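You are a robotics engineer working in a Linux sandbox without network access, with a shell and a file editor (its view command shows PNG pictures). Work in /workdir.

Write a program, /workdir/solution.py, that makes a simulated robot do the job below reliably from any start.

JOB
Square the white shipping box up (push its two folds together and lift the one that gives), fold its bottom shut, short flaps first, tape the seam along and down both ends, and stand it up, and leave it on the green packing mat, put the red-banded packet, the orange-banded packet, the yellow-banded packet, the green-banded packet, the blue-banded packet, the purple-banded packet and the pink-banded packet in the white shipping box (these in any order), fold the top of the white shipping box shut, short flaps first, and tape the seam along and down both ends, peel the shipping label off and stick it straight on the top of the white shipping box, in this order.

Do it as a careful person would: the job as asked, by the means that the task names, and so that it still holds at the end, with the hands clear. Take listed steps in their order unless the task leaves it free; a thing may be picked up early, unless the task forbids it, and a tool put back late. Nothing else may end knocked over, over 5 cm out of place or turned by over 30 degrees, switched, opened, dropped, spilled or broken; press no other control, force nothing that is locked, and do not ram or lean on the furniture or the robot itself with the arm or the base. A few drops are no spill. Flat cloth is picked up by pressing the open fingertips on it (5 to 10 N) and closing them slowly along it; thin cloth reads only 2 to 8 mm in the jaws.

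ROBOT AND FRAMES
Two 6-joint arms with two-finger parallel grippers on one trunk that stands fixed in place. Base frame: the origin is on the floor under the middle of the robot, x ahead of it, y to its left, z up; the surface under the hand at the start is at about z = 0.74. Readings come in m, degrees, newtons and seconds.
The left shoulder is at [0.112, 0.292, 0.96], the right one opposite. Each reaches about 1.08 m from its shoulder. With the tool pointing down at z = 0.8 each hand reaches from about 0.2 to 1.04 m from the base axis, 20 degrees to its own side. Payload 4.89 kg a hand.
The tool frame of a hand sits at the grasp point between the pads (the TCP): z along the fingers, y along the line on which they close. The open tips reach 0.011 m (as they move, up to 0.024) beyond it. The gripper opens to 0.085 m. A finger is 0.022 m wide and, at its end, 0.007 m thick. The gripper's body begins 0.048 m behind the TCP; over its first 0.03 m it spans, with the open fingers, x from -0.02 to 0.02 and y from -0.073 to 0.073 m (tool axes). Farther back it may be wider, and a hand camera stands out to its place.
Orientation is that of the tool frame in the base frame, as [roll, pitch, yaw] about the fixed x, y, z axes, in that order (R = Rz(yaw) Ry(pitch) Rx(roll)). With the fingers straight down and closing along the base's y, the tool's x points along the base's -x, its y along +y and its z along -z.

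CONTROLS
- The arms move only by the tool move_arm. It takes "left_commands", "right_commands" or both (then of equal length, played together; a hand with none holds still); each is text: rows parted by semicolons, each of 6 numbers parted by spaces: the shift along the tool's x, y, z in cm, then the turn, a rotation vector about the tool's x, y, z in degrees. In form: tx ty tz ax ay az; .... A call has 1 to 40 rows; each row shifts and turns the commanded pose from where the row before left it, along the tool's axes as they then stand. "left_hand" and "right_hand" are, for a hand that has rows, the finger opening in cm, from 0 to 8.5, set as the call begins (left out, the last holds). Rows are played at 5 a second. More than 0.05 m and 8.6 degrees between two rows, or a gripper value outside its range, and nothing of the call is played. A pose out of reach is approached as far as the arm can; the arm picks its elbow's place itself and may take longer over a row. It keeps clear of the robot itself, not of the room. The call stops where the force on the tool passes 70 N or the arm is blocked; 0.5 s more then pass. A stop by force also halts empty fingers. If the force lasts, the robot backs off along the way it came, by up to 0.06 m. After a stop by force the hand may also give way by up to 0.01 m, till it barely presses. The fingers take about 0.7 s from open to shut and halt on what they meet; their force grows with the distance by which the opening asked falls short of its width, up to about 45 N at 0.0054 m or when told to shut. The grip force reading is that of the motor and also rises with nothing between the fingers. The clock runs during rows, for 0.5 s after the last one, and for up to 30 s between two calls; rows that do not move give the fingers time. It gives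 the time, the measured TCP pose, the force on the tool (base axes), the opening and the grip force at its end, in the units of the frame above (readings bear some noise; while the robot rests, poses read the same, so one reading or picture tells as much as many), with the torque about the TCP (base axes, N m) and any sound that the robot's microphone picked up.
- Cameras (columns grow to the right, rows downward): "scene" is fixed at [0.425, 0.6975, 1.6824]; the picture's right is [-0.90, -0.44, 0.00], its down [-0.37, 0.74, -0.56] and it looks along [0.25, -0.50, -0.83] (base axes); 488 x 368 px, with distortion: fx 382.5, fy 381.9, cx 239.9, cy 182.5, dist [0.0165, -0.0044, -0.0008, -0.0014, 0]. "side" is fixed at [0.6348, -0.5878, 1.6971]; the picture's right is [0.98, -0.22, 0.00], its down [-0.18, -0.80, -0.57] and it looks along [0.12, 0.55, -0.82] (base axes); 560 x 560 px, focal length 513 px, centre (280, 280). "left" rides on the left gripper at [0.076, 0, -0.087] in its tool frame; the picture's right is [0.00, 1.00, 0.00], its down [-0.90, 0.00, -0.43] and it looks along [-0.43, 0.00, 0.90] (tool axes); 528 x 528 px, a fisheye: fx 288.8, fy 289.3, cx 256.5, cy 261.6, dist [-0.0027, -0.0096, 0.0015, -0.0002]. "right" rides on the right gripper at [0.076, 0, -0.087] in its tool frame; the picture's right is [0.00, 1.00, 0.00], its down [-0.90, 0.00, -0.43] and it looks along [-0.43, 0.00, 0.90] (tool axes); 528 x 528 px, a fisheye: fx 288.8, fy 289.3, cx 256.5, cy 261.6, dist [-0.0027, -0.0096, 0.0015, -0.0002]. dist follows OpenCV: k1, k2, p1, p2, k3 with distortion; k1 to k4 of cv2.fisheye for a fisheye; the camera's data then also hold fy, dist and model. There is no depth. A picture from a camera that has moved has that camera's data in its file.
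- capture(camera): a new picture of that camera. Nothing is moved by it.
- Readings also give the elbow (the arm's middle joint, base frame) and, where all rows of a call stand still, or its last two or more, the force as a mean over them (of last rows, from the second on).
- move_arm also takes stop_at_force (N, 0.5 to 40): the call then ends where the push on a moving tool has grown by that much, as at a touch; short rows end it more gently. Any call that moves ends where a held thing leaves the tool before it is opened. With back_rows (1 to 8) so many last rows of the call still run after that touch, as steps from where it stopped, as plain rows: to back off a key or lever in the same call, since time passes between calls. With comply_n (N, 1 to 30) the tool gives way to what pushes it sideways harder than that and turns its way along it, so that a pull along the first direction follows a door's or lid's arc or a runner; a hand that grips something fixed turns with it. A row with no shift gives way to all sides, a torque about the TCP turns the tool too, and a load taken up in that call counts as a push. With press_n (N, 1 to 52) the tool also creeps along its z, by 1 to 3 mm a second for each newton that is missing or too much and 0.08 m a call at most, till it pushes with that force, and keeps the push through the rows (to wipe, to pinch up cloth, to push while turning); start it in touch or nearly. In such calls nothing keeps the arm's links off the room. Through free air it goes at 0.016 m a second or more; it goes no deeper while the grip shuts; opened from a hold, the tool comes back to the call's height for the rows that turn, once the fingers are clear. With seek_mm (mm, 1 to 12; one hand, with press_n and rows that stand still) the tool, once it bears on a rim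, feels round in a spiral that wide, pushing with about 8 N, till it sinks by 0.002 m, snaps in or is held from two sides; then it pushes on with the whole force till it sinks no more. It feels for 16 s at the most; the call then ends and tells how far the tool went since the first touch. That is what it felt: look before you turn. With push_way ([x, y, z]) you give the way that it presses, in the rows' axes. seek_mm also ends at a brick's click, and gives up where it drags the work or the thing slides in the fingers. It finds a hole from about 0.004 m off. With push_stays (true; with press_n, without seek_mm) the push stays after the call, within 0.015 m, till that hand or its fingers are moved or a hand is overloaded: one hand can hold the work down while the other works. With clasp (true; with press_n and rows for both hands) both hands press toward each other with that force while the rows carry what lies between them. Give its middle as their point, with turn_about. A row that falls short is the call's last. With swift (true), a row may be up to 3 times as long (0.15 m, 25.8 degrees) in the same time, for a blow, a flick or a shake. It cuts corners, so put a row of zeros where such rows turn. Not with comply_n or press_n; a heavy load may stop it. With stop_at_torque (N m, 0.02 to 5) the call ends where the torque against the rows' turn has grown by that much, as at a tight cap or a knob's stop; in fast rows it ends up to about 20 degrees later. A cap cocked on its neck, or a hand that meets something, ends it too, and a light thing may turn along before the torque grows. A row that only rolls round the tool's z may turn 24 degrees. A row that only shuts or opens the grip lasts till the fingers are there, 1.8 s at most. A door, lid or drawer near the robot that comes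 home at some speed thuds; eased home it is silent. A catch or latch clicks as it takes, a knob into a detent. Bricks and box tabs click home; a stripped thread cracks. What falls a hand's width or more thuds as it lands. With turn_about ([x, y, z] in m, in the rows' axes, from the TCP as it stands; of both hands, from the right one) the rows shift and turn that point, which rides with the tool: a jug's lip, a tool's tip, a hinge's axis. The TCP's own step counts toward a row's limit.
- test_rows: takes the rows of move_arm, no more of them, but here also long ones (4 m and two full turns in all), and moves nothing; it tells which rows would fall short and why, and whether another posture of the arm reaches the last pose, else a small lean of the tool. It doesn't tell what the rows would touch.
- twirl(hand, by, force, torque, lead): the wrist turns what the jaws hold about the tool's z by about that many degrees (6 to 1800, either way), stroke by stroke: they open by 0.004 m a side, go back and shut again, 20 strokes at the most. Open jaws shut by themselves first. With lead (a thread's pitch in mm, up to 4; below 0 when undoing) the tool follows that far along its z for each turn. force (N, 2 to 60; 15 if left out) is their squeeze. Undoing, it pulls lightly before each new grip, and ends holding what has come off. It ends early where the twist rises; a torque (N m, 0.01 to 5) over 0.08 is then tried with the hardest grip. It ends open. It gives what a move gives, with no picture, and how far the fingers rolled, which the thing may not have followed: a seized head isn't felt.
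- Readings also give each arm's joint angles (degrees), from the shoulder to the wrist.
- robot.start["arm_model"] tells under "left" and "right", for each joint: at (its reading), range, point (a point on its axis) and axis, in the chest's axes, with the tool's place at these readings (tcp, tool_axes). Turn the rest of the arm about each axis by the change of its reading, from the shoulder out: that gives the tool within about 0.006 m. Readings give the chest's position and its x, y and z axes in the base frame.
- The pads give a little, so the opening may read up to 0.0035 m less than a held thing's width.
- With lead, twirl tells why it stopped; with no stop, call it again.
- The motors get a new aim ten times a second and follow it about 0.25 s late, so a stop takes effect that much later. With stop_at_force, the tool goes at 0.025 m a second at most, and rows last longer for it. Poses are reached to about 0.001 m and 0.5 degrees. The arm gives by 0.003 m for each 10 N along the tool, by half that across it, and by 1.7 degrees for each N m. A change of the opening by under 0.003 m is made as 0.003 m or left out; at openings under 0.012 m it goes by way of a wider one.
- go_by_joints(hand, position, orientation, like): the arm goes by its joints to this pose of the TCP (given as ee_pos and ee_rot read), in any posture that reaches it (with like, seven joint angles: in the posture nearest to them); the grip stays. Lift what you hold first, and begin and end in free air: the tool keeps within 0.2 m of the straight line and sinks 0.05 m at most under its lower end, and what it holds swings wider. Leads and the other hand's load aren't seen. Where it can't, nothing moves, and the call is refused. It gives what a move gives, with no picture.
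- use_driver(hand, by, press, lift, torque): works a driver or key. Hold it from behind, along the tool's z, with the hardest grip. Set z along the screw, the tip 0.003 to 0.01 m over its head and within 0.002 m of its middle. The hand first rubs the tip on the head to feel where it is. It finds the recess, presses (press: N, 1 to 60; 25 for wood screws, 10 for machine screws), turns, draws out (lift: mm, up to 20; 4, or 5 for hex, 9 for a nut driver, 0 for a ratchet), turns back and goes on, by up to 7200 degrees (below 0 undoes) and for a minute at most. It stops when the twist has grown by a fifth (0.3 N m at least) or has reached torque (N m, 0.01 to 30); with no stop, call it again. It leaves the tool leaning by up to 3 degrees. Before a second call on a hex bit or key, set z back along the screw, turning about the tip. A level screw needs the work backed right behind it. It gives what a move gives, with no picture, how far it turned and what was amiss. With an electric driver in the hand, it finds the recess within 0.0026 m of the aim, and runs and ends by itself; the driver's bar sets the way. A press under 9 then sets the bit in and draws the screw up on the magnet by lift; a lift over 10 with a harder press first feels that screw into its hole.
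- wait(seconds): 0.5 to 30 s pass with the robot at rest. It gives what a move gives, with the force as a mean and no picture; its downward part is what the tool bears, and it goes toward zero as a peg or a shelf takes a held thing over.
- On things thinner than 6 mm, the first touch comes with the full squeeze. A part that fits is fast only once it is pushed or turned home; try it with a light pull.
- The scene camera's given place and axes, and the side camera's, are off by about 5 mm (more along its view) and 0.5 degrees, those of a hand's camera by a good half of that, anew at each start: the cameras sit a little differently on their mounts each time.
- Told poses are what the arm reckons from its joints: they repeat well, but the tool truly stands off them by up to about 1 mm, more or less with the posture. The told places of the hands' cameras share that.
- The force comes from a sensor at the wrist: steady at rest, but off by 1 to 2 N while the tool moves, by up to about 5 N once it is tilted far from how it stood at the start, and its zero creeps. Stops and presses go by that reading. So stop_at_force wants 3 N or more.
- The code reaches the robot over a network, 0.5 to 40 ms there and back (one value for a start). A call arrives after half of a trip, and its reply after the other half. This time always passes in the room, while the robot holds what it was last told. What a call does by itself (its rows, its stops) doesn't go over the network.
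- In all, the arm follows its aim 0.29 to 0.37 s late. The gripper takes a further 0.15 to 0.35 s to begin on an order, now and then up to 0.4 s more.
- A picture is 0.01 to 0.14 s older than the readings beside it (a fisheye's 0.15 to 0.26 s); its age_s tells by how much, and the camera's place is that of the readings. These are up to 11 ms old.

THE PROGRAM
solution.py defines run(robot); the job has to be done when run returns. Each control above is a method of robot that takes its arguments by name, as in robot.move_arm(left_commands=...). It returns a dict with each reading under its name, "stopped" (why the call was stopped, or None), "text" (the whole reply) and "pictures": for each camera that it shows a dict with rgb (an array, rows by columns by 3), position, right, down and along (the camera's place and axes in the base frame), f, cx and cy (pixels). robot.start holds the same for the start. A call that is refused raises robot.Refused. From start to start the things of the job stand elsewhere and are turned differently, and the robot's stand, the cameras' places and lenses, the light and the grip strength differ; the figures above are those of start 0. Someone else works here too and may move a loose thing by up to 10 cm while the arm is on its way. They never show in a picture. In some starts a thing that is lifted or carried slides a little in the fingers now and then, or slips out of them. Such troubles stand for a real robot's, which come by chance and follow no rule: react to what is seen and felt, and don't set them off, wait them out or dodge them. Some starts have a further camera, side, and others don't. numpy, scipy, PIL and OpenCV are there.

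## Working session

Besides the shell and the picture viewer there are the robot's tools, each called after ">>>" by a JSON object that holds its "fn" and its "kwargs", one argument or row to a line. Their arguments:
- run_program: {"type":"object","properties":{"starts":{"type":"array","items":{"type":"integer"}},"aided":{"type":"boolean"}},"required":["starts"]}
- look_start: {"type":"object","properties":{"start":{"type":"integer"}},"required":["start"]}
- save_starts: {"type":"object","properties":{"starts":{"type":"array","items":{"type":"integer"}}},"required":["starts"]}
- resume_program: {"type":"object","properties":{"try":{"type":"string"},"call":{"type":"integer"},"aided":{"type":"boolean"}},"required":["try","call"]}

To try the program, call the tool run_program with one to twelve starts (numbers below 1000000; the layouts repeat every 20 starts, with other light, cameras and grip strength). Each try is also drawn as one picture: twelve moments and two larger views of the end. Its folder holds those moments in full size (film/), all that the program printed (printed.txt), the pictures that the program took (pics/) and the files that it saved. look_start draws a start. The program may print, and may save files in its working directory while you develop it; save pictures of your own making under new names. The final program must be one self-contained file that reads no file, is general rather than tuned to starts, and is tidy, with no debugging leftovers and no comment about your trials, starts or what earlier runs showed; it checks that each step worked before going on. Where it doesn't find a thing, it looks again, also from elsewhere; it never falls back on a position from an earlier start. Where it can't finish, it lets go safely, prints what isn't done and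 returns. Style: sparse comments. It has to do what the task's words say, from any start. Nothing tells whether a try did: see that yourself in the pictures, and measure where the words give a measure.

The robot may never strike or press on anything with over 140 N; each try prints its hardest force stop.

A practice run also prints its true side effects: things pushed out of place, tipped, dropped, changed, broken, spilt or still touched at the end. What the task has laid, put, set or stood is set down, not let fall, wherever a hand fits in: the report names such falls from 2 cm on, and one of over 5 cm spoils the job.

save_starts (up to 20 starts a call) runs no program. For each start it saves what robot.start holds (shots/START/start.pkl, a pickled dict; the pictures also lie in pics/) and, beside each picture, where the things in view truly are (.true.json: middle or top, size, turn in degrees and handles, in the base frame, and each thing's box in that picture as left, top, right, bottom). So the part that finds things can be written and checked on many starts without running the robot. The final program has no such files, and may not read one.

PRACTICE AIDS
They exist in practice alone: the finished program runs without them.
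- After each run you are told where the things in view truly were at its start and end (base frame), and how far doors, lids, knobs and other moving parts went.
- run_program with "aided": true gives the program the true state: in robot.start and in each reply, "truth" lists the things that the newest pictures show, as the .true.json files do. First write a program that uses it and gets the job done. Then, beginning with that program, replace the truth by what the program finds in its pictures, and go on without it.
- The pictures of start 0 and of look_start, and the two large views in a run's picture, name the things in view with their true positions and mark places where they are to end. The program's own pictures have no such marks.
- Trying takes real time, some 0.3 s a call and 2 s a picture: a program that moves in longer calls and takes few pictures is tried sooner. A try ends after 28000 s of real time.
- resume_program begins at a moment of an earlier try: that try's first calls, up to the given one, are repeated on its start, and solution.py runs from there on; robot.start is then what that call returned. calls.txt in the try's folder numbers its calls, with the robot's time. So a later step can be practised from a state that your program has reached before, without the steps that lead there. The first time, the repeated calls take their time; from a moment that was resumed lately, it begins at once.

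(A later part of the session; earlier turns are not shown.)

>>> {"fn": "run_program", "kwargs": {
  "starts": [7110,7111,7112,7113,7114,7115,7116,7117,7118,7119],
  "aided": false
}}

```text
start 7110: the program ran to its end; ended at 1254 s after 511 calls; force stops 0; side effects: none; picture: runs/082_start7110/film.png
truly, at the start (base frame, m): white shipping box middle [0.619, 0.08, 0.742], turned -70.0 degrees; green packing mat top [0.698, 0.0, 0.74], turned 90.0 degrees; red-banded packet middle [0.638, 0.314, 0.75], turned 2.0 degrees; white shipping box inside top [0.577, 0.065, 0.828], turned -70.0 degrees; orange-banded packet middle [0.939, 0.328, 0.75], turned 51.0 degrees; yellow-banded packet middle [0.753, 0.286, 0.75], turned -86.0 degrees; green-banded packet middle [0.844, 0.259, 0.75], turned -79.0 degrees; blue-banded packet middle [0.589, 0.41, 0.75], turned -60.0 degrees; purple-banded packet middle [0.709, 0.407, 0.75], turned -71.0 degrees; pink-banded packet middle [0.833, 0.377, 0.75], turned -90.0 degrees; shipping label middle [0.728, -0.491, 0.815], turned -82.0 degrees; white shipping box back bottom flap middle [0.589, -0.111, 0.752], turned to 0.0 degrees (shut 90.0, open 0.0); white shipping box back wall middle [0.677, -0.079, 0.752], turned to 178.0 degrees (shut 90.0, open 0.0); white shipping box back top flap middle [0.765, -0.047, 0.752], turned to 0.0 degrees (shut 90.0, open 0.0); white shipping box front bottom flap middle [0.531, 0.048, 0.742], turned to 0.0 degrees (shut 90.0, open 0.0); white shipping box left bottom flap middle [0.519, 0.092, 0.749], turned to 0.0 degrees (shut 90.0, open 0.0)
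truly, at the end (base frame, m): white shipping box middle [0.744, -0.001, 0.792], turned -91.0 degrees; green packing mat top [0.698, 0.0, 0.74], turned 90.0 degrees; red-banded packet middle [0.704, -0.052, 0.757], turned -91.0 degrees; white shipping box inside top [0.658, 0.0, 0.748], turned -91.0 degrees; orange-banded packet middle [0.636, 0.002, 0.771], turned 91.0 degrees; yellow-banded packet middle [0.596, -0.05, 0.757], turned -87.0 degrees; green-banded packet middle [0.653, -0.051, 0.757], turned -92.0 degrees; blue-banded packet middle [0.713, 0.051, 0.757], turned 88.0 degrees; pink-banded packet middle [0.654, 0.053, 0.757], turned -90.0 degrees; shipping label middle [0.691, -0.002, 0.845], turned -1.0 degrees; label feeder middle [0.751, -0.488, 0.777], turned -82.0 degrees
truly, parts that move: white shipping box back bottom flap turns from 90 (shut) to 0 (open) degrees: 0 at the start, 0 to 90.3 on the way, 90.1 at the end; white shipping box back wall turns from 90 (shut) to 0 (open) degrees: 178 at the start, 45 to 178 on the way, 90.6 at the end; white shipping box back top flap turns from 90 (shut) to 0 (open) degrees: 0 at the start, -0.6 to 90.3 on the way, 90 at the end; white shipping box front bottom flap turns from 90 (shut) to 0 (open) degrees: 0 at the start, 0 to 90.3 on the way, 90 at the end; white shipping box left bottom flap turns from 90 (shut) to 0 (open) degrees: 0 at the start, 0 to 149.3 on the way, 89.7 at the end; white shipping box left top flap turns from 90 (shut) to 0 (open) degrees: 0 at the start, 0 to 143.6 on the way, 89.9 at the end; white shipping box front top flap turns from 90 (shut) to 0 (open) degrees: 0 at the start, 0 to 90.3 on the way, 90.2 at the end; white shipping box left wall turns from 90 (shut) to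 0 (open) degrees: 2 at the start, 2 to 93.6 on the way, 89.4 at the end

start 7111: the program ran to its end; ended at 1328 s after 537 calls; force stops 0; side effects: none; picture: runs/082_start7111/film.png
truly, at the start (base frame, m): white shipping box middle [0.691, 0.095, 0.742], turned -87.0 degrees; green packing mat top [0.748, 0.0, 0.74], turned 90.0 degrees; red-banded packet middle [0.609, 0.362, 0.75], turned 85.0 degrees; white shipping box inside top [0.646, 0.093, 0.828], turned -87.0 degrees; orange-banded packet middle [0.701, 0.297, 0.75], turned -75.0 degrees; yellow-banded packet middle [0.803, 0.314, 0.75], turned -69.0 degrees; green-banded packet middle [0.934, 0.348, 0.75], turned -158.0 degrees; blue-banded packet middle [0.677, 0.419, 0.75], turned -93.0 degrees; purple-banded packet middle [0.764, 0.494, 0.75], turned 114.0 degrees; pink-banded packet middle [0.883, 0.503, 0.75], turned -137.0 degrees; shipping label middle [0.83, -0.463, 0.815], turned -119.0 degrees; white shipping box back bottom flap middle [0.605, -0.079, 0.752], turned to 0.0 degrees (shut 90.0, open 0.0); white shipping box front bottom flap middle [0.597, 0.091, 0.742], turned to 0.0 degrees (shut 90.0, open 0.0); white shipping box back wall middle [0.698, -0.074, 0.752], turned to 178.0 degrees (shut 90.0, open 0.0); white shipping box left bottom flap middle [0.599, 0.136, 0.749], turned to 0.0 degrees (shut 90.0, open 0.0); white shipping box left wall middle [0.689, 0.14, 0.749], turned to 2.0 degrees (shut 90.0, open 0.0)
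truly, at the end (base frame, m): white shipping box middle [0.791, -0.001, 0.792], turned -90.0 degrees; green packing mat top [0.748, 0.0, 0.74], turned 90.0 degrees; red-banded packet middle [0.756, 0.055, 0.757], turned 92.0 degrees; white shipping box inside top [0.704, -0.001, 0.748], turned -90.0 degrees; orange-banded packet middle [0.647, 0.05, 0.757], turned 90.0 degrees; yellow-banded packet middle [0.699, 0.052, 0.757], turned 90.0 degrees; green-banded packet middle [0.716, -0.001, 0.771], turned -89.0 degrees; blue-banded packet middle [0.758, -0.049, 0.757], turned 90.0 degrees; purple-banded packet middle [0.647, -0.051, 0.757], turned 90.0 degrees; pink-banded packet middle [0.699, -0.052, 0.757], turned 91.0 degrees; shipping label middle [0.738, -0.002, 0.845], turned 1.0 degrees
truly, parts that move: white shipping box back bottom flap turns from 90 (shut) to 0 (open) degrees: 0 at the start, 0 to 90.3 on the way, 90.1 at the end; white shipping box front bottom flap turns from 90 (shut) to 0 (open) degrees: 0 at the start, 0 to 90.3 on the way, 90 at the end; white shipping box back wall turns from 90 (shut) to 0 (open) degrees: 178 at the start, 45.1 to 178 on the way, 90.1 at the end; white shipping box left bottom flap turns from 90 (shut) to 0 (open) degrees: 0 at the start, 0 to 147.2 on the way, 89.7 at the end; white shipping box left wall turns from 90 (shut) to 0 (open) degrees: 2 at the start, 2 to 134.9 on the way, 89.9 at the end; white shipping box left top flap turns from 90 (shut) to 0 (open) degrees: 0 at the start, 0 to 144.2 on the way, 89.9 at the end; white shipping box back top flap turns from 90 (shut) to 0 (open) degrees: 0 at the start, -1.2 to 90.3 on the way, 90 at the end; white shipping box front top flap turns from 90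 (shut) to 0 (open) degrees: 0 at the start, 0 to 90.3 on the way, 90.2 at the end
Setback: the load slipped out of the fingers

start 7112: the program ran to its end; ended at 1316 s after 525 calls; force stops 0; side effects: none; picture: runs/082_start7112/film.png
truly, at the start (base frame, m): white shipping box middle [0.74, 0.135, 0.742], turned -90.0 degrees; green packing mat top [0.748, 0.05, 0.74], turned 90.0 degrees; red-banded packet middle [0.713, 0.349, 0.75], turned -7.0 degrees; white shipping box inside top [0.695, 0.135, 0.828], turned -90.0 degrees; orange-banded packet middle [0.948, 0.453, 0.75], turned -86.0 degrees; yellow-banded packet middle [0.875, 0.562, 0.75], turned -141.0 degrees; green-banded packet middle [0.606, 0.357, 0.75], turned 110.0 degrees; blue-banded packet middle [0.847, 0.443, 0.75], turned 93.0 degrees; purple-banded packet middle [0.759, 0.473, 0.75], turned -91.0 degrees; pink-banded packet middle [0.741, 0.57, 0.75], turned 167.0 degrees; shipping label middle [0.798, -0.415, 0.815], turned -90.0 degrees; white shipping box back bottom flap middle [0.646, -0.035, 0.752], turned to 0.0 degrees (shut 90.0, open 0.0); white shipping box back wall middle [0.74, -0.035, 0.752], turned to 178.0 degrees (shut 90.0, open 0.0); white shipping box front bottom flap middle [0.646, 0.135, 0.742], turned to 0.0 degrees (shut 90.0, open 0.0); blue tape gun middle [0.764, -0.26, 0.769], turned 0.0 degrees; white shipping box back top flap middle [0.834, -0.035, 0.752], turned to 0.0 degrees (shut 90.0, open 0.0)
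truly, at the end (base frame, m): white shipping box middle [0.791, 0.051, 0.792], turned -91.0 degrees; red-banded packet middle [0.756, -0.006, 0.757], turned -91.0 degrees; orange-banded packet middle [0.718, 0.05, 0.771], turned -89.0 degrees; yellow-banded packet middle [0.702, -0.007, 0.757], turned 91.0 degrees; green-banded packet middle [0.753, 0.105, 0.757], turned -89.0 degrees; blue-banded packet middle [0.7, 0.103, 0.757], turned 89.0 degrees; purple-banded packet middle [0.649, -0.005, 0.757], turned 89.0 degrees; pink-banded packet middle [0.642, 0.104, 0.757], turned -91.0 degrees; shipping label middle [0.737, 0.05, 0.846], turned 0.0 degrees; white shipping box left top flap middle [0.707, 0.139, 0.839], turned to 89.9 degrees (shut 90.0, open 0.0); white shipping box left wall middle [0.706, 0.182, 0.792], turned to 88.6 degrees (shut 90.0, open 0.0)
truly, parts that move: white shipping box back bottom flap turns from 90 (shut) to 0 (open) degrees: 0 at the start, 0 to 90.3 on the way, 90.1 at the end; white shipping box back wall turns from 90 (shut) to 0 (open) degrees: 178 at the start, 45 to 178 on the way, 91.4 at the end; white shipping box front bottom flap turns from 90 (shut) to 0 (open) degrees: 0 at the start, 0 to 90.3 on the way, 90 at the end; white shipping box back top flap turns from 90 (shut) to 0 (open) degrees: 0 at the start, -1.3 to 90.3 on the way, 90.1 at the end; white shipping box left wall turns from 90 (shut) to 0 (open) degrees: 2 at the start, 2 to 124.6 on the way, 88.6 at the end; white shipping box left bottom flap turns from 90 (shut) to 0 (open) degrees: 0 at the start, 0 to 147.7 on the way, 89.7 at the end; white shipping box left top flap turns from 90 (shut) to 0 (open) degrees: 0 at the start, 0 to 143.7 on the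 way, 89.9 at the end; white shipping box right bottom flap turns from 90 (shut) to 0 (open) degrees: -0 at the start, -0 to 144.9 on the way, 89.7 at the end
Setback: the box has moved

start 7113: the program ran to its end; ended at 1413 s after 544 calls; force stops 0; side effects: none; picture: runs/082_start7113/film.png
truly, at the start (base frame, m): white shipping box middle [0.74, 0.035, 0.742], turned -90.0 degrees; green packing mat top [0.748, -0.05, 0.74], turned 90.0 degrees; red-banded packet middle [0.608, 0.237, 0.75], turned 21.0 degrees; white shipping box inside top [0.695, 0.035, 0.828], turned -90.0 degrees; orange-banded packet middle [0.733, 0.272, 0.75], turned 20.0 degrees; yellow-banded packet middle [0.94, 0.33, 0.75], turned 99.0 degrees; green-banded packet middle [0.93, 0.225, 0.75], turned 9.0 degrees; blue-banded packet middle [0.733, 0.388, 0.75], turned 126.0 degrees; purple-banded packet middle [0.587, 0.386, 0.75], turned 101.0 degrees; pink-banded packet middle [0.865, 0.381, 0.75], turned -75.0 degrees; shipping label middle [0.798, -0.515, 0.815], turned -90.0 degrees; white shipping box back bottom flap middle [0.646, -0.135, 0.752], turned to 0.0 degrees (shut 90.0, open 0.0); white shipping box right bottom flap middle [0.65, -0.18, 0.745], turned to -0.0 degrees (shut 90.0, open 0.0); white shipping box back wall middle [0.74, -0.135, 0.752], turned to 178.0 degrees (shut 90.0, open 0.0); white shipping box front bottom flap middle [0.646, 0.035, 0.742], turned to 0.0 degrees (shut 90.0, open 0.0); white shipping box right wall middle [0.74, -0.18, 0.745], turned to 2.0 degrees (shut 90.0, open 0.0)
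truly, at the end (base frame, m): white shipping box middle [0.795, -0.047, 0.792], turned -90.0 degrees; green packing mat top [0.748, -0.05, 0.74], turned 90.0 degrees; white shipping box inside top [0.708, -0.048, 0.748], turned -90.0 degrees; yellow-banded packet middle [0.704, -0.05, 0.778], turned -90.0 degrees; green-banded packet middle [0.701, -0.102, 0.757], turned -89.0 degrees; purple-banded packet middle [0.76, 0.0, 0.757], turned 89.0 degrees; shipping label middle [0.742, -0.047, 0.845], turned 0.0 degrees; white shipping box right top flap middle [0.708, -0.138, 0.839], turned to 89.9 degrees (shut 90.0, open 0.0)
truly, parts that move: white shipping box back bottom flap turns from 90 (shut) to 0 (open) degrees: 0 at the start, 0 to 90.3 on the way, 90.1 at the end; white shipping box right bottom flap turns from 90 (shut) to 0 (open) degrees: -0 at the start, -0 to 145.4 on the way, 89.7 at the end; white shipping box back wall turns from 90 (shut) to 0 (open) degrees: 178 at the start, 45.1 to 178 on the way, 91 at the end; white shipping box front bottom flap turns from 90 (shut) to 0 (open) degrees: 0 at the start, 0 to 90.3 on the way, 90 at the end; white shipping box right wall turns from 90 (shut) to 0 (open) degrees: 2 at the start, 2 to 134.9 on the way, 89 at the end; white shipping box left wall turns from 90 (shut) to 0 (open) degrees: 2 at the start, 2 to 124.9 on the way, 89 at the end; white shipping box left bottom flap turns from 90 (shut) to 0 (open) degrees: 0 at the start, 0 to 146.9 on the way, 89.7 at the end; white shipping box left top flap turns from 90 (shut) to 0 (open) degrees: 0 at the start, 0 to 144 on the way, 89.9 at the end
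Setback: the load slipped out of the fingers

start 7114: the program ran to its end; ended at 1303 s after 510 calls; force stops 0; side effects: none; picture: runs/082_start7114/film.png
truly, at the start (base frame, m): green packing mat top [0.798, 0.0, 0.74], turned 90.0 degrees; red-banded packet middle [0.678, 0.309, 0.75], turned -45.0 degrees; white shipping box inside top [0.679, 0.068, 0.828], turned -78.0 degrees; orange-banded packet middle [0.773, 0.311, 0.75], turned -96.0 degrees; yellow-banded packet middle [0.839, 0.3, 0.75], turned -89.0 degrees; green-banded packet middle [0.973, 0.303, 0.75], turned -106.0 degrees; blue-banded packet middle [0.669, 0.434, 0.75], turned 144.0 degrees; purple-banded packet middle [0.78, 0.428, 0.75], turned -102.0 degrees; pink-banded packet middle [1.01, 0.414, 0.75], turned 16.0 degrees; shipping label middle [0.97, -0.459, 0.815], turned -97.0 degrees; white shipping box back bottom flap middle [0.665, -0.108, 0.752], turned to 0.0 degrees (shut 90.0, open 0.0); white shipping box right bottom flap middle [0.677, -0.152, 0.745], turned to -0.0 degrees (shut 90.0, open 0.0); white shipping box back wall middle [0.757, -0.09, 0.752], turned to 178.0 degrees (shut 90.0, open 0.0); white shipping box front bottom flap middle [0.631, 0.058, 0.742], turned to 0.0 degrees (shut 90.0, open 0.0); white shipping box right wall middle [0.766, -0.134, 0.745], turned to 2.0 degrees (shut 90.0, open 0.0); white shipping box left bottom flap middle [0.625, 0.103, 0.749], turned to 0.0 degrees (shut 90.0, open 0.0)
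truly, at the end (base frame, m): white shipping box middle [0.842, -0.001, 0.792], turned -90.0 degrees; green packing mat top [0.798, 0.0, 0.74], turned 90.0 degrees; red-banded packet middle [0.81, -0.061, 0.757], turned -92.0 degrees; white shipping box inside top [0.755, -0.001, 0.748], turned -90.0 degrees; orange-banded packet middle [0.696, 0.046, 0.757], turned -90.0 degrees; yellow-banded packet middle [0.753, 0.042, 0.757], turned 90.0 degrees; green-banded packet middle [0.754, -0.054, 0.757], turned 89.0 degrees; blue-banded packet middle [0.805, 0.046, 0.757], turned -85.0 degrees; purple-banded packet middle [0.7, -0.057, 0.757], turned 90.0 degrees; pink-banded packet middle [0.771, -0.004, 0.771], turned 93.0 degrees; shipping label middle [0.786, -0.004, 0.845], turned -1.0 degrees
truly, parts that move: white shipping box back bottom flap turns from 90 (shut) to 0 (open) degrees: 0 at the start, 0 to 90.3 on the way, 90.1 at the end; white shipping box right bottom flap turns from 90 (shut) to 0 (open) degrees: -0 at the start, -0 to 147 on the way, 89.7 at the end; white shipping box back wall turns from 90 (shut) to 0 (open) degrees: 178 at the start, 55.1 to 178 on the way, 91.2 at the end; white shipping box front bottom flap turns from 90 (shut) to 0 (open) degrees: 0 at the start, 0 to 90.3 on the way, 90 at the end; white shipping box right wall turns from 90 (shut) to 0 (open) degrees: 2 at the start, 2 to 135 on the way, 88.8 at the end; white shipping box left bottom flap turns from 90 (shut) to 0 (open) degrees: 0 at the start, 0 to 145.8 on the way, 89.7 at the end; white shipping box left wall turns from 90 (shut) to 0 (open) degrees: 2 at the start, 2 to 124.9 on the way, 88.8 at the end; white shipping box left top flap turns from 90 (shut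) to 0 (open) degrees: 0 at the start, 0 to 141.6 on the way, 89.9 at the end

start 7115: the program ran to its end; ended at 1292 s after 492 calls; force stops 0; side effects: none; picture: runs/082_start7115/film.png
truly, at the start (base frame, m): white shipping box middle [0.681, 0.081, 0.742], turned -92.0 degrees; green packing mat top [0.748, 0.0, 0.74], turned 90.0 degrees; red-banded packet middle [0.621, 0.285, 0.75], turned 26.0 degrees; white shipping box inside top [0.636, 0.083, 0.828], turned -92.0 degrees; orange-banded packet middle [0.989, 0.447, 0.75], turned -18.0 degrees; yellow-banded packet middle [0.739, 0.281, 0.75], turned -35.0 degrees; green-banded packet middle [0.87, 0.275, 0.75], turned -90.0 degrees; blue-banded packet middle [0.778, 0.395, 0.75], turned -109.0 degrees; purple-banded packet middle [0.671, 0.422, 0.75], turned 37.0 degrees; pink-banded packet middle [0.974, 0.333, 0.75], turned -131.0 degrees; shipping label middle [0.78, -0.482, 0.815], turned -69.0 degrees; white shipping box back bottom flap middle [0.581, -0.086, 0.752], turned to 0.0 degrees (shut 90.0, open 0.0); white shipping box right bottom flap middle [0.583, -0.131, 0.745], turned to -0.0 degrees (shut 90.0, open 0.0); white shipping box back wall middle [0.675, -0.089, 0.752], turned to 178.0 degrees (shut 90.0, open 0.0); white shipping box front bottom flap middle [0.587, 0.084, 0.742], turned to 0.0 degrees (shut 90.0, open 0.0); white shipping box right wall middle [0.673, -0.134, 0.745], turned to 2.0 degrees (shut 90.0, open 0.0)
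truly, at the end (base frame, m): white shipping box middle [0.794, 0.002, 0.792], turned -91.0 degrees; green packing mat top [0.748, 0.0, 0.74], turned 90.0 degrees; red-banded packet middle [0.761, 0.052, 0.757], turned 90.0 degrees; white shipping box inside top [0.707, 0.003, 0.748], turned -91.0 degrees; orange-banded packet middle [0.71, 0.006, 0.778], turned 91.0 degrees; yellow-banded packet middle [0.65, 0.053, 0.757], turned 89.0 degrees; green-banded packet middle [0.701, 0.052, 0.757], turned -90.0 degrees; blue-banded packet middle [0.653, -0.049, 0.757], turned 90.0 degrees; purple-banded packet middle [0.761, -0.05, 0.757], turned -90.0 degrees; pink-banded packet middle [0.711, -0.047, 0.757], turned 90.0 degrees; shipping label middle [0.742, -0.004, 0.845], turned 0.0 degrees; blue tape gun middle [0.718, -0.286, 0.769], turned 6.0 degrees
truly, parts that move: white shipping box back bottom flap turns from 90 (shut) to 0 (open) degrees: 0 at the start, 0 to 90.3 on the way, 90.1 at the end; white shipping box right bottom flap turns from 90 (shut) to 0 (open) degrees: -0 at the start, -0 to 146.1 on the way, 89.7 at the end; white shipping box back wall turns from 90 (shut) to 0 (open) degrees: 178 at the start, 45 to 178 on the way, 91.3 at the end; white shipping box front bottom flap turns from 90 (shut) to 0 (open) degrees: 0 at the start, 0 to 90.3 on the way, 90 at the end; white shipping box right wall turns from 90 (shut) to 0 (open) degrees: 2 at the start, 2 to 135 on the way, 88.7 at the end; white shipping box left wall turns from 90 (shut) to 0 (open) degrees: 2 at the start, 2 to 125.3 on the way, 88.7 at the end; white shipping box back top flap turns from 90 (shut) to 0 (open) degrees: 0 at the start, -1.4 to 90.3 on the way, 90.1 at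 the end; white shipping box left top flap turns from 90 (shut) to 0 (open) degrees: 0 at the start, 0 to 145.2 on the way, 89.9 at the end
Setback: the box has moved

start 7116: the program ran to its end; ended at 1328 s after 514 calls; force stops 0; side effects: none; picture: runs/082_start7116/film.png
truly, at the start (base frame, m): white shipping box middle [0.79, 0.135, 0.742], turned -90.0 degrees; green packing mat top [0.798, 0.05, 0.74], turned 90.0 degrees; red-banded packet middle [0.649, 0.334, 0.75], turned -131.0 degrees; white shipping box inside top [0.745, 0.135, 0.828], turned -90.0 degrees; orange-banded packet middle [0.789, 0.329, 0.75], turned -171.0 degrees; yellow-banded packet middle [0.901, 0.332, 0.75], turned -65.0 degrees; green-banded packet middle [0.967, 0.507, 0.75], turned 87.0 degrees; blue-banded packet middle [0.651, 0.503, 0.75], turned 112.0 degrees; purple-banded packet middle [0.775, 0.499, 0.75], turned -73.0 degrees; pink-banded packet middle [0.997, 0.382, 0.75], turned 112.0 degrees; shipping label middle [0.848, -0.415, 0.815], turned -90.0 degrees; white shipping box back bottom flap middle [0.696, -0.035, 0.752], turned to 0.0 degrees (shut 90.0, open 0.0); white shipping box back wall middle [0.79, -0.035, 0.752], turned to 178.0 degrees (shut 90.0, open 0.0); white shipping box front bottom flap middle [0.696, 0.135, 0.742], turned to 0.0 degrees (shut 90.0, open 0.0); white shipping box left bottom flap middle [0.7, 0.18, 0.749], turned to 0.0 degrees (shut 90.0, open 0.0); white shipping box back top flap middle [0.884, -0.035, 0.752], turned to 0.0 degrees (shut 90.0, open 0.0)
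truly, at the end (base frame, m): white shipping box middle [0.844, 0.052, 0.792], turned -91.0 degrees; green packing mat top [0.798, 0.05, 0.74], turned 90.0 degrees; red-banded packet middle [0.81, 0.1, 0.757], turned -90.0 degrees; white shipping box inside top [0.757, 0.053, 0.748], turned -91.0 degrees; orange-banded packet middle [0.701, -0.002, 0.757], turned 89.0 degrees; yellow-banded packet middle [0.753, 0.098, 0.757], turned 90.0 degrees; green-banded packet middle [0.76, 0.003, 0.757], turned 90.0 degrees; blue-banded packet middle [0.809, -0.001, 0.757], turned -95.0 degrees; purple-banded packet middle [0.694, 0.1, 0.757], turned -91.0 degrees; pink-banded packet middle [0.773, 0.054, 0.772], turned 90.0 degrees; shipping label middle [0.796, 0.048, 0.845], turned 0.0 degrees
truly, parts that move: white shipping box back bottom flap turns from 90 (shut) to 0 (open) degrees: 0 at the start, 0 to 90.3 on the way, 90.1 at the end; white shipping box back wall turns from 90 (shut) to 0 (open) degrees: 178 at the start, 45.1 to 178 on the way, 91.4 at the end; white shipping box front bottom flap turns from 90 (shut) to 0 (open) degrees: 0 at the start, 0 to 90.3 on the way, 90 at the end; white shipping box left bottom flap turns from 90 (shut) to 0 (open) degrees: 0 at the start, 0 to 146.7 on the way, 89.7 at the end; white shipping box back top flap turns from 90 (shut) to 0 (open) degrees: 0 at the start, -1.5 to 90.3 on the way, 90.1 at the end; white shipping box left wall turns from 90 (shut) to 0 (open) degrees: 2 at the start, 2 to 135 on the way, 88.6 at the end; white shipping box left top flap turns from 90 (shut) to 0 (open) degrees: 0 at the start, 0 to 143.8 on the way, 89.9 at the end; white shipping box right wall turns from 90 (shut) to 0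 (open) degrees: 2 at the start, 2 to 135 on the way, 88.6 at the end

start 7117: the program ran to its end; ended at 1250 s after 493 calls; force stops 0; side effects: none; picture: runs/082_start7117/film.png
truly, at the start (base frame, m): white shipping box middle [0.674, -0.003, 0.742], turned -86.0 degrees; green packing mat top [0.748, -0.1, 0.74], turned 90.0 degrees; red-banded packet middle [0.92, 0.196, 0.75], turned 160.0 degrees; white shipping box inside top [0.63, -0.007, 0.828], turned -86.0 degrees; orange-banded packet middle [0.705, 0.194, 0.75], turned 140.0 degrees; yellow-banded packet middle [0.805, 0.199, 0.75], turned -92.0 degrees; green-banded packet middle [0.938, 0.305, 0.75], turned -147.0 degrees; blue-banded packet middle [0.656, 0.305, 0.75], turned 94.0 degrees; purple-banded packet middle [0.743, 0.35, 0.75], turned 95.0 degrees; pink-banded packet middle [0.834, 0.357, 0.75], turned -95.0 degrees; shipping label middle [0.821, -0.577, 0.815], turned -126.0 degrees; white shipping box back bottom flap middle [0.593, -0.18, 0.752], turned to 0.0 degrees (shut 90.0, open 0.0); white shipping box back wall middle [0.687, -0.173, 0.752], turned to 178.0 degrees (shut 90.0, open 0.0); white shipping box right bottom flap middle [0.601, -0.225, 0.745], turned to -0.0 degrees (shut 90.0, open 0.0); white shipping box right wall middle [0.69, -0.218, 0.745], turned to 2.0 degrees (shut 90.0, open 0.0); white shipping box back top flap middle [0.781, -0.166, 0.752], turned to 0.0 degrees (shut 90.0, open 0.0)
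truly, at the end (base frame, m): white shipping box middle [0.792, -0.1, 0.792], turned -90.0 degrees; green packing mat top [0.748, -0.1, 0.74], turned 90.0 degrees; red-banded packet middle [0.702, -0.152, 0.757], turned 91.0 degrees; white shipping box inside top [0.705, -0.1, 0.748], turned -90.0 degrees; orange-banded packet middle [0.759, -0.153, 0.757], turned 90.0 degrees; yellow-banded packet middle [0.643, -0.152, 0.757], turned -90.0 degrees; green-banded packet middle [0.703, -0.102, 0.778], turned -90.0 degrees; blue-banded packet middle [0.758, -0.051, 0.757], turned -90.0 degrees; purple-banded packet middle [0.647, -0.053, 0.757], turned 91.0 degrees; pink-banded packet middle [0.701, -0.052, 0.757], turned -90.0 degrees; shipping label middle [0.743, -0.1, 0.845], turned 1.0 degrees; white shipping box right top flap middle [0.704, -0.19, 0.839], turned to 89.9 degrees (shut 90.0, open 0.0); white shipping box right wall middle [0.704, -0.233, 0.792], turned to 89.0 degrees (shut 90.0, open 0.0); blue tape gun middle [0.728, -0.402, 0.769], turned -4.0 degrees; white shipping box back top flap middle [0.662, -0.102, 0.843], turned to 90.1 degrees (shut 90.0, open 0.0)
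truly, parts that move: white shipping box back bottom flap turns from 90 (shut) to 0 (open) degrees: 0 at the start, 0 to 90.3 on the way, 90.1 at the end; white shipping box back wall turns from 90 (shut) to 0 (open) degrees: 178 at the start, 45.1 to 178 on the way, 91 at the end; white shipping box right bottom flap turns from 90 (shut) to 0 (open) degrees: -0 at the start, -0 to 142.8 on the way, 89.7 at the end; white shipping box right wall turns from 90 (shut) to 0 (open) degrees: 2 at the start, 2 to 134.9 on the way, 89 at the end; white shipping box back top flap turns from 90 (shut) to 0 (open) degrees: 0 at the start, 0 to 90.3 on the way, 90.1 at the end; white shipping box left wall turns from 90 (shut) to 0 (open) degrees: 2 at the start, 2 to 125.7 on the way, 89 at the end; white shipping box left top flap turns from 90 (shut) to 0 (open) degrees: 0 at the start, 0 to 143.2 on the way, 89.9 at the end; white shipping box left bottom flap turns from 90 (shut) to 0 (open) degrees: 0 at the start, 0 to 149.7 on the way, 89.7 at the end

start 7118: the program ran to its end; ended at 1290 s after 516 calls; force stops 0; side effects: none; picture: runs/082_start7118/film.png
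truly, at the start (base frame, m): white shipping box middle [0.628, 0.161, 0.742], turned -77.0 degrees; green packing mat top [0.698, 0.1, 0.74], turned 90.0 degrees; red-banded packet middle [0.696, 0.409, 0.75], turned -76.0 degrees; white shipping box inside top [0.585, 0.151, 0.828], turned -77.0 degrees; orange-banded packet middle [0.592, 0.36, 0.75], turned 149.0 degrees; yellow-banded packet middle [0.811, 0.599, 0.75], turned -73.0 degrees; green-banded packet middle [0.877, 0.443, 0.75], turned 119.0 degrees; blue-banded packet middle [0.666, 0.627, 0.75], turned 9.0 degrees; purple-banded packet middle [0.594, 0.482, 0.75], turned 117.0 degrees; pink-banded packet middle [0.764, 0.506, 0.75], turned 4.0 degrees; shipping label middle [0.669, -0.412, 0.815], turned -119.0 degrees; white shipping box back bottom flap middle [0.576, -0.026, 0.752], turned to 0.0 degrees (shut 90.0, open 0.0); white shipping box right bottom flap middle [0.591, -0.069, 0.745], turned to -0.0 degrees (shut 90.0, open 0.0); white shipping box back wall middle [0.668, -0.004, 0.752], turned to 178.0 degrees (shut 90.0, open 0.0); white shipping box right wall middle [0.678, -0.049, 0.745], turned to 2.0 degrees (shut 90.0, open 0.0); white shipping box front bottom flap middle [0.537, 0.139, 0.742], turned to 0.0 degrees (shut 90.0, open 0.0)
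truly, at the end (base frame, m): white shipping box middle [0.742, 0.099, 0.792], turned -91.0 degrees; green packing mat top [0.698, 0.1, 0.74], turned 90.0 degrees; red-banded packet middle [0.599, 0.047, 0.757], turned 90.0 degrees; white shipping box inside top [0.655, 0.1, 0.748], turned -91.0 degrees; orange-banded packet middle [0.705, 0.151, 0.757], turned -88.0 degrees; yellow-banded packet middle [0.651, 0.045, 0.757], turned 90.0 degrees; green-banded packet middle [0.669, 0.095, 0.771], turned -89.0 degrees; blue-banded packet middle [0.598, 0.148, 0.757], turned 89.0 degrees; purple-banded packet middle [0.711, 0.046, 0.757], turned 89.0 degrees; pink-banded packet middle [0.652, 0.148, 0.757], turned 89.0 degrees; shipping label middle [0.692, 0.095, 0.845], turned 1.0 degrees; label feeder middle [0.689, -0.424, 0.777], turned -119.0 degrees; white shipping box left top flap middle [0.657, 0.187, 0.839], turned to 89.9 degrees (shut 90.0, open 0.0); white shipping box left wall middle [0.657, 0.231, 0.792], turned to 89.0 degrees (shut 90.0, open 0.0); white shipping box back top flap middle [0.612, 0.098, 0.843], turned to 90.1 degrees (shut 90.0, open 0.0); blue tape gun middle [0.674, -0.229, 0.769], turned 19.0 degrees
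truly, parts that move: white shipping box back bottom flap turns from 90 (shut) to 0 (open) degrees: 0 at the start, -1.5 to 90.3 on the way, 90.1 at the end; white shipping box right bottom flap turns from 90 (shut) to 0 (open) degrees: -0 at the start, -0 to 143.7 on the way, 89.7 at the end; white shipping box back wall turns from 90 (shut) to 0 (open) degrees: 178 at the start, 45 to 178 on the way, 91 at the end; white shipping box right wall turns from 90 (shut) to 0 (open) degrees: 2 at the start, 2 to 135 on the way, 89 at the end; white shipping box front bottom flap turns from 90 (shut) to 0 (open) degrees: 0 at the start, -1.5 to 90.3 on the way, 90 at the end; white shipping box left top flap turns from 90 (shut) to 0 (open) degrees: 0 at the start, 0 to 143 on the way, 89.9 at the end; white shipping box front top flap turns from 90 (shut) to 0 (open) degrees: 0 at the start, 0 to 90.3 on the way, 90.2 at the end; white shipping box left wall turns from 90 (shut) to 0 (open) degrees: 2 at the start, 2 to 94 on the way, 89 at the end

start 7119: the program ran to its end; ended at 1292 s after 504 calls; force stops 0; side effects: none; picture: runs/082_start7119/film.png
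truly, at the start (base frame, m): white shipping box middle [0.735, 0.046, 0.742], turned -93.0 degrees; green packing mat top [0.798, -0.05, 0.74], turned 90.0 degrees; red-banded packet middle [0.688, 0.263, 0.75], turned 124.0 degrees; white shipping box inside top [0.69, 0.049, 0.828], turned -93.0 degrees; orange-banded packet middle [0.819, 0.235, 0.75], turned 8.0 degrees; yellow-banded packet middle [1.019, 0.257, 0.75], turned 19.0 degrees; green-banded packet middle [0.923, 0.215, 0.75], turned -82.0 degrees; blue-banded packet middle [0.696, 0.428, 0.75], turned -161.0 degrees; purple-banded packet middle [0.844, 0.363, 0.75], turned -127.0 degrees; pink-banded packet middle [1.005, 0.343, 0.75], turned -7.0 degrees; shipping label middle [0.838, -0.566, 0.815], turned -89.0 degrees; white shipping box back bottom flap middle [0.631, -0.118, 0.752], turned to 0.0 degrees (shut 90.0, open 0.0); white shipping box right bottom flap middle [0.632, -0.163, 0.745], turned to -0.0 degrees (shut 90.0, open 0.0); white shipping box back wall middle [0.724, -0.123, 0.752], turned to 178.0 degrees (shut 90.0, open 0.0); white shipping box front bottom flap middle [0.641, 0.052, 0.742], turned to 0.0 degrees (shut 90.0, open 0.0); white shipping box right wall middle [0.722, -0.169, 0.745], turned to 2.0 degrees (shut 90.0, open 0.0)
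truly, at the end (base frame, m): white shipping box middle [0.842, -0.053, 0.792], turned -91.0 degrees; green packing mat top [0.798, -0.05, 0.74], turned 90.0 degrees; red-banded packet middle [0.805, -0.001, 0.757], turned -90.0 degrees; white shipping box inside top [0.756, -0.052, 0.748], turned -91.0 degrees; orange-banded packet middle [0.699, -0.001, 0.757], turned 91.0 degrees; yellow-banded packet middle [0.76, -0.049, 0.778], turned 89.0 degrees; green-banded packet middle [0.752, -0.003, 0.757], turned 90.0 degrees; blue-banded packet middle [0.811, -0.108, 0.757], turned 89.0 degrees; purple-banded packet middle [0.704, -0.11, 0.757], turned 89.0 degrees; pink-banded packet middle [0.756, -0.113, 0.757], turned -92.0 degrees; shipping label middle [0.788, -0.057, 0.845], turned -1.0 degrees
truly, parts that move: white shipping box back bottom flap turns from 90 (shut) to 0 (open) degrees: 0 at the start, 0 to 90.3 on the way, 90.1 at the end; white shipping box right bottom flap turns from 90 (shut) to 0 (open) degrees: -0 at the start, -0 to 149.2 on the way, 89.7 at the end; white shipping box back wall turns from 90 (shut) to 0 (open) degrees: 178 at the start, 53.8 to 178 on the way, 91 at the end; white shipping box front bottom flap turns from 90 (shut) to 0 (open) degrees: 0 at the start, 0 to 90.3 on the way, 90 at the end; white shipping box right wall turns from 90 (shut) to 0 (open) degrees: 2 at the start, 2 to 134.9 on the way, 89 at the end; white shipping box left wall turns from 90 (shut) to 0 (open) degrees: 2 at the start, 2 to 93.5 on the way, 89 at the end; white shipping box left bottom flap turns from 90 (shut) to 0 (open) degrees: 0 at the start, 0 to 143.2 on the way, 89.7 at the end; white shipping box left top flap turns from 90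 (shut) to 0 (open) degrees: 0 at the start, 0 to 142 on the way, 89.9 at the end
```

```bash
cd /workdir && ls dev | grep -i verif; cat dev/verify*.py | head -70; for s in 7111 7113; do echo == $s; cat runs/082_start$s/printed.txt; done; ls runs/082_start7111 runs/082_start7111/film
```

```text
verify.py
import sys,glob,json
import numpy as np
from PIL import Image, ImageDraw
runs=sorted(glob.glob('/workdir/runs/%s_*'%sys.argv[1]))
lo,hi=int(sys.argv[2]),int(sys.argv[3])
rows=[]
for r in runs[lo:hi]:
    fs=sorted((f for f in glob.glob(r+'/pics/*.json') if not f.split('/')[-1].startswith('000_')),key=lambda f:int(f.split('/')[-1].split('_')[0]))
    sel=[]
    for f in fs:
        d=json.load(open(f)); a=np.array(d['along'])
        want=np.array([0.03,0.32*1.2,0.2]); want/=np.linalg.norm(want)
        if abs(abs(a[1])-want[1])<.02 and abs(a[2]+want[2])<.02: sel.append(f)
    print(r.split('/')[-1],[f.split('/')[-1][:-5] for f in sel])
    rows.append((r,sel[-4:]+[fs[-1]]))
S=300
W=Image.new('RGB',(5*S,S*len(rows)))
for j,(r,sel) in enumerate(rows):
    for i,f in enumerate(sel):
        im=Image.open(f[:-5]+'.png').convert('RGB').crop((110,110,410,410))
        ImageDraw.Draw(im).text((3,3),r[-4:]+' '+f.split('/')[-1][:-5],fill=(255,255,0))
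        W.paste(im,(i*S,j*S))
W.save('/workdir/v/verify%d.png'%lo)
== 7111
Setback: the load slipped out of the fingers
== 7113
Setback: the load slipped out of the fingers
runs/082_start7111:
calls.txt
film
film.png
pics
printed.txt
solution.py

runs/082_start7111/film:
00_0s.png
01_44s.png
02_87s.png
03_132s.png
04_203s.png
05_295s.png
06_460s.png
07_652s.png
08_856s.png
09_1014s.png
10_1190s.png
11_1328s.png
```

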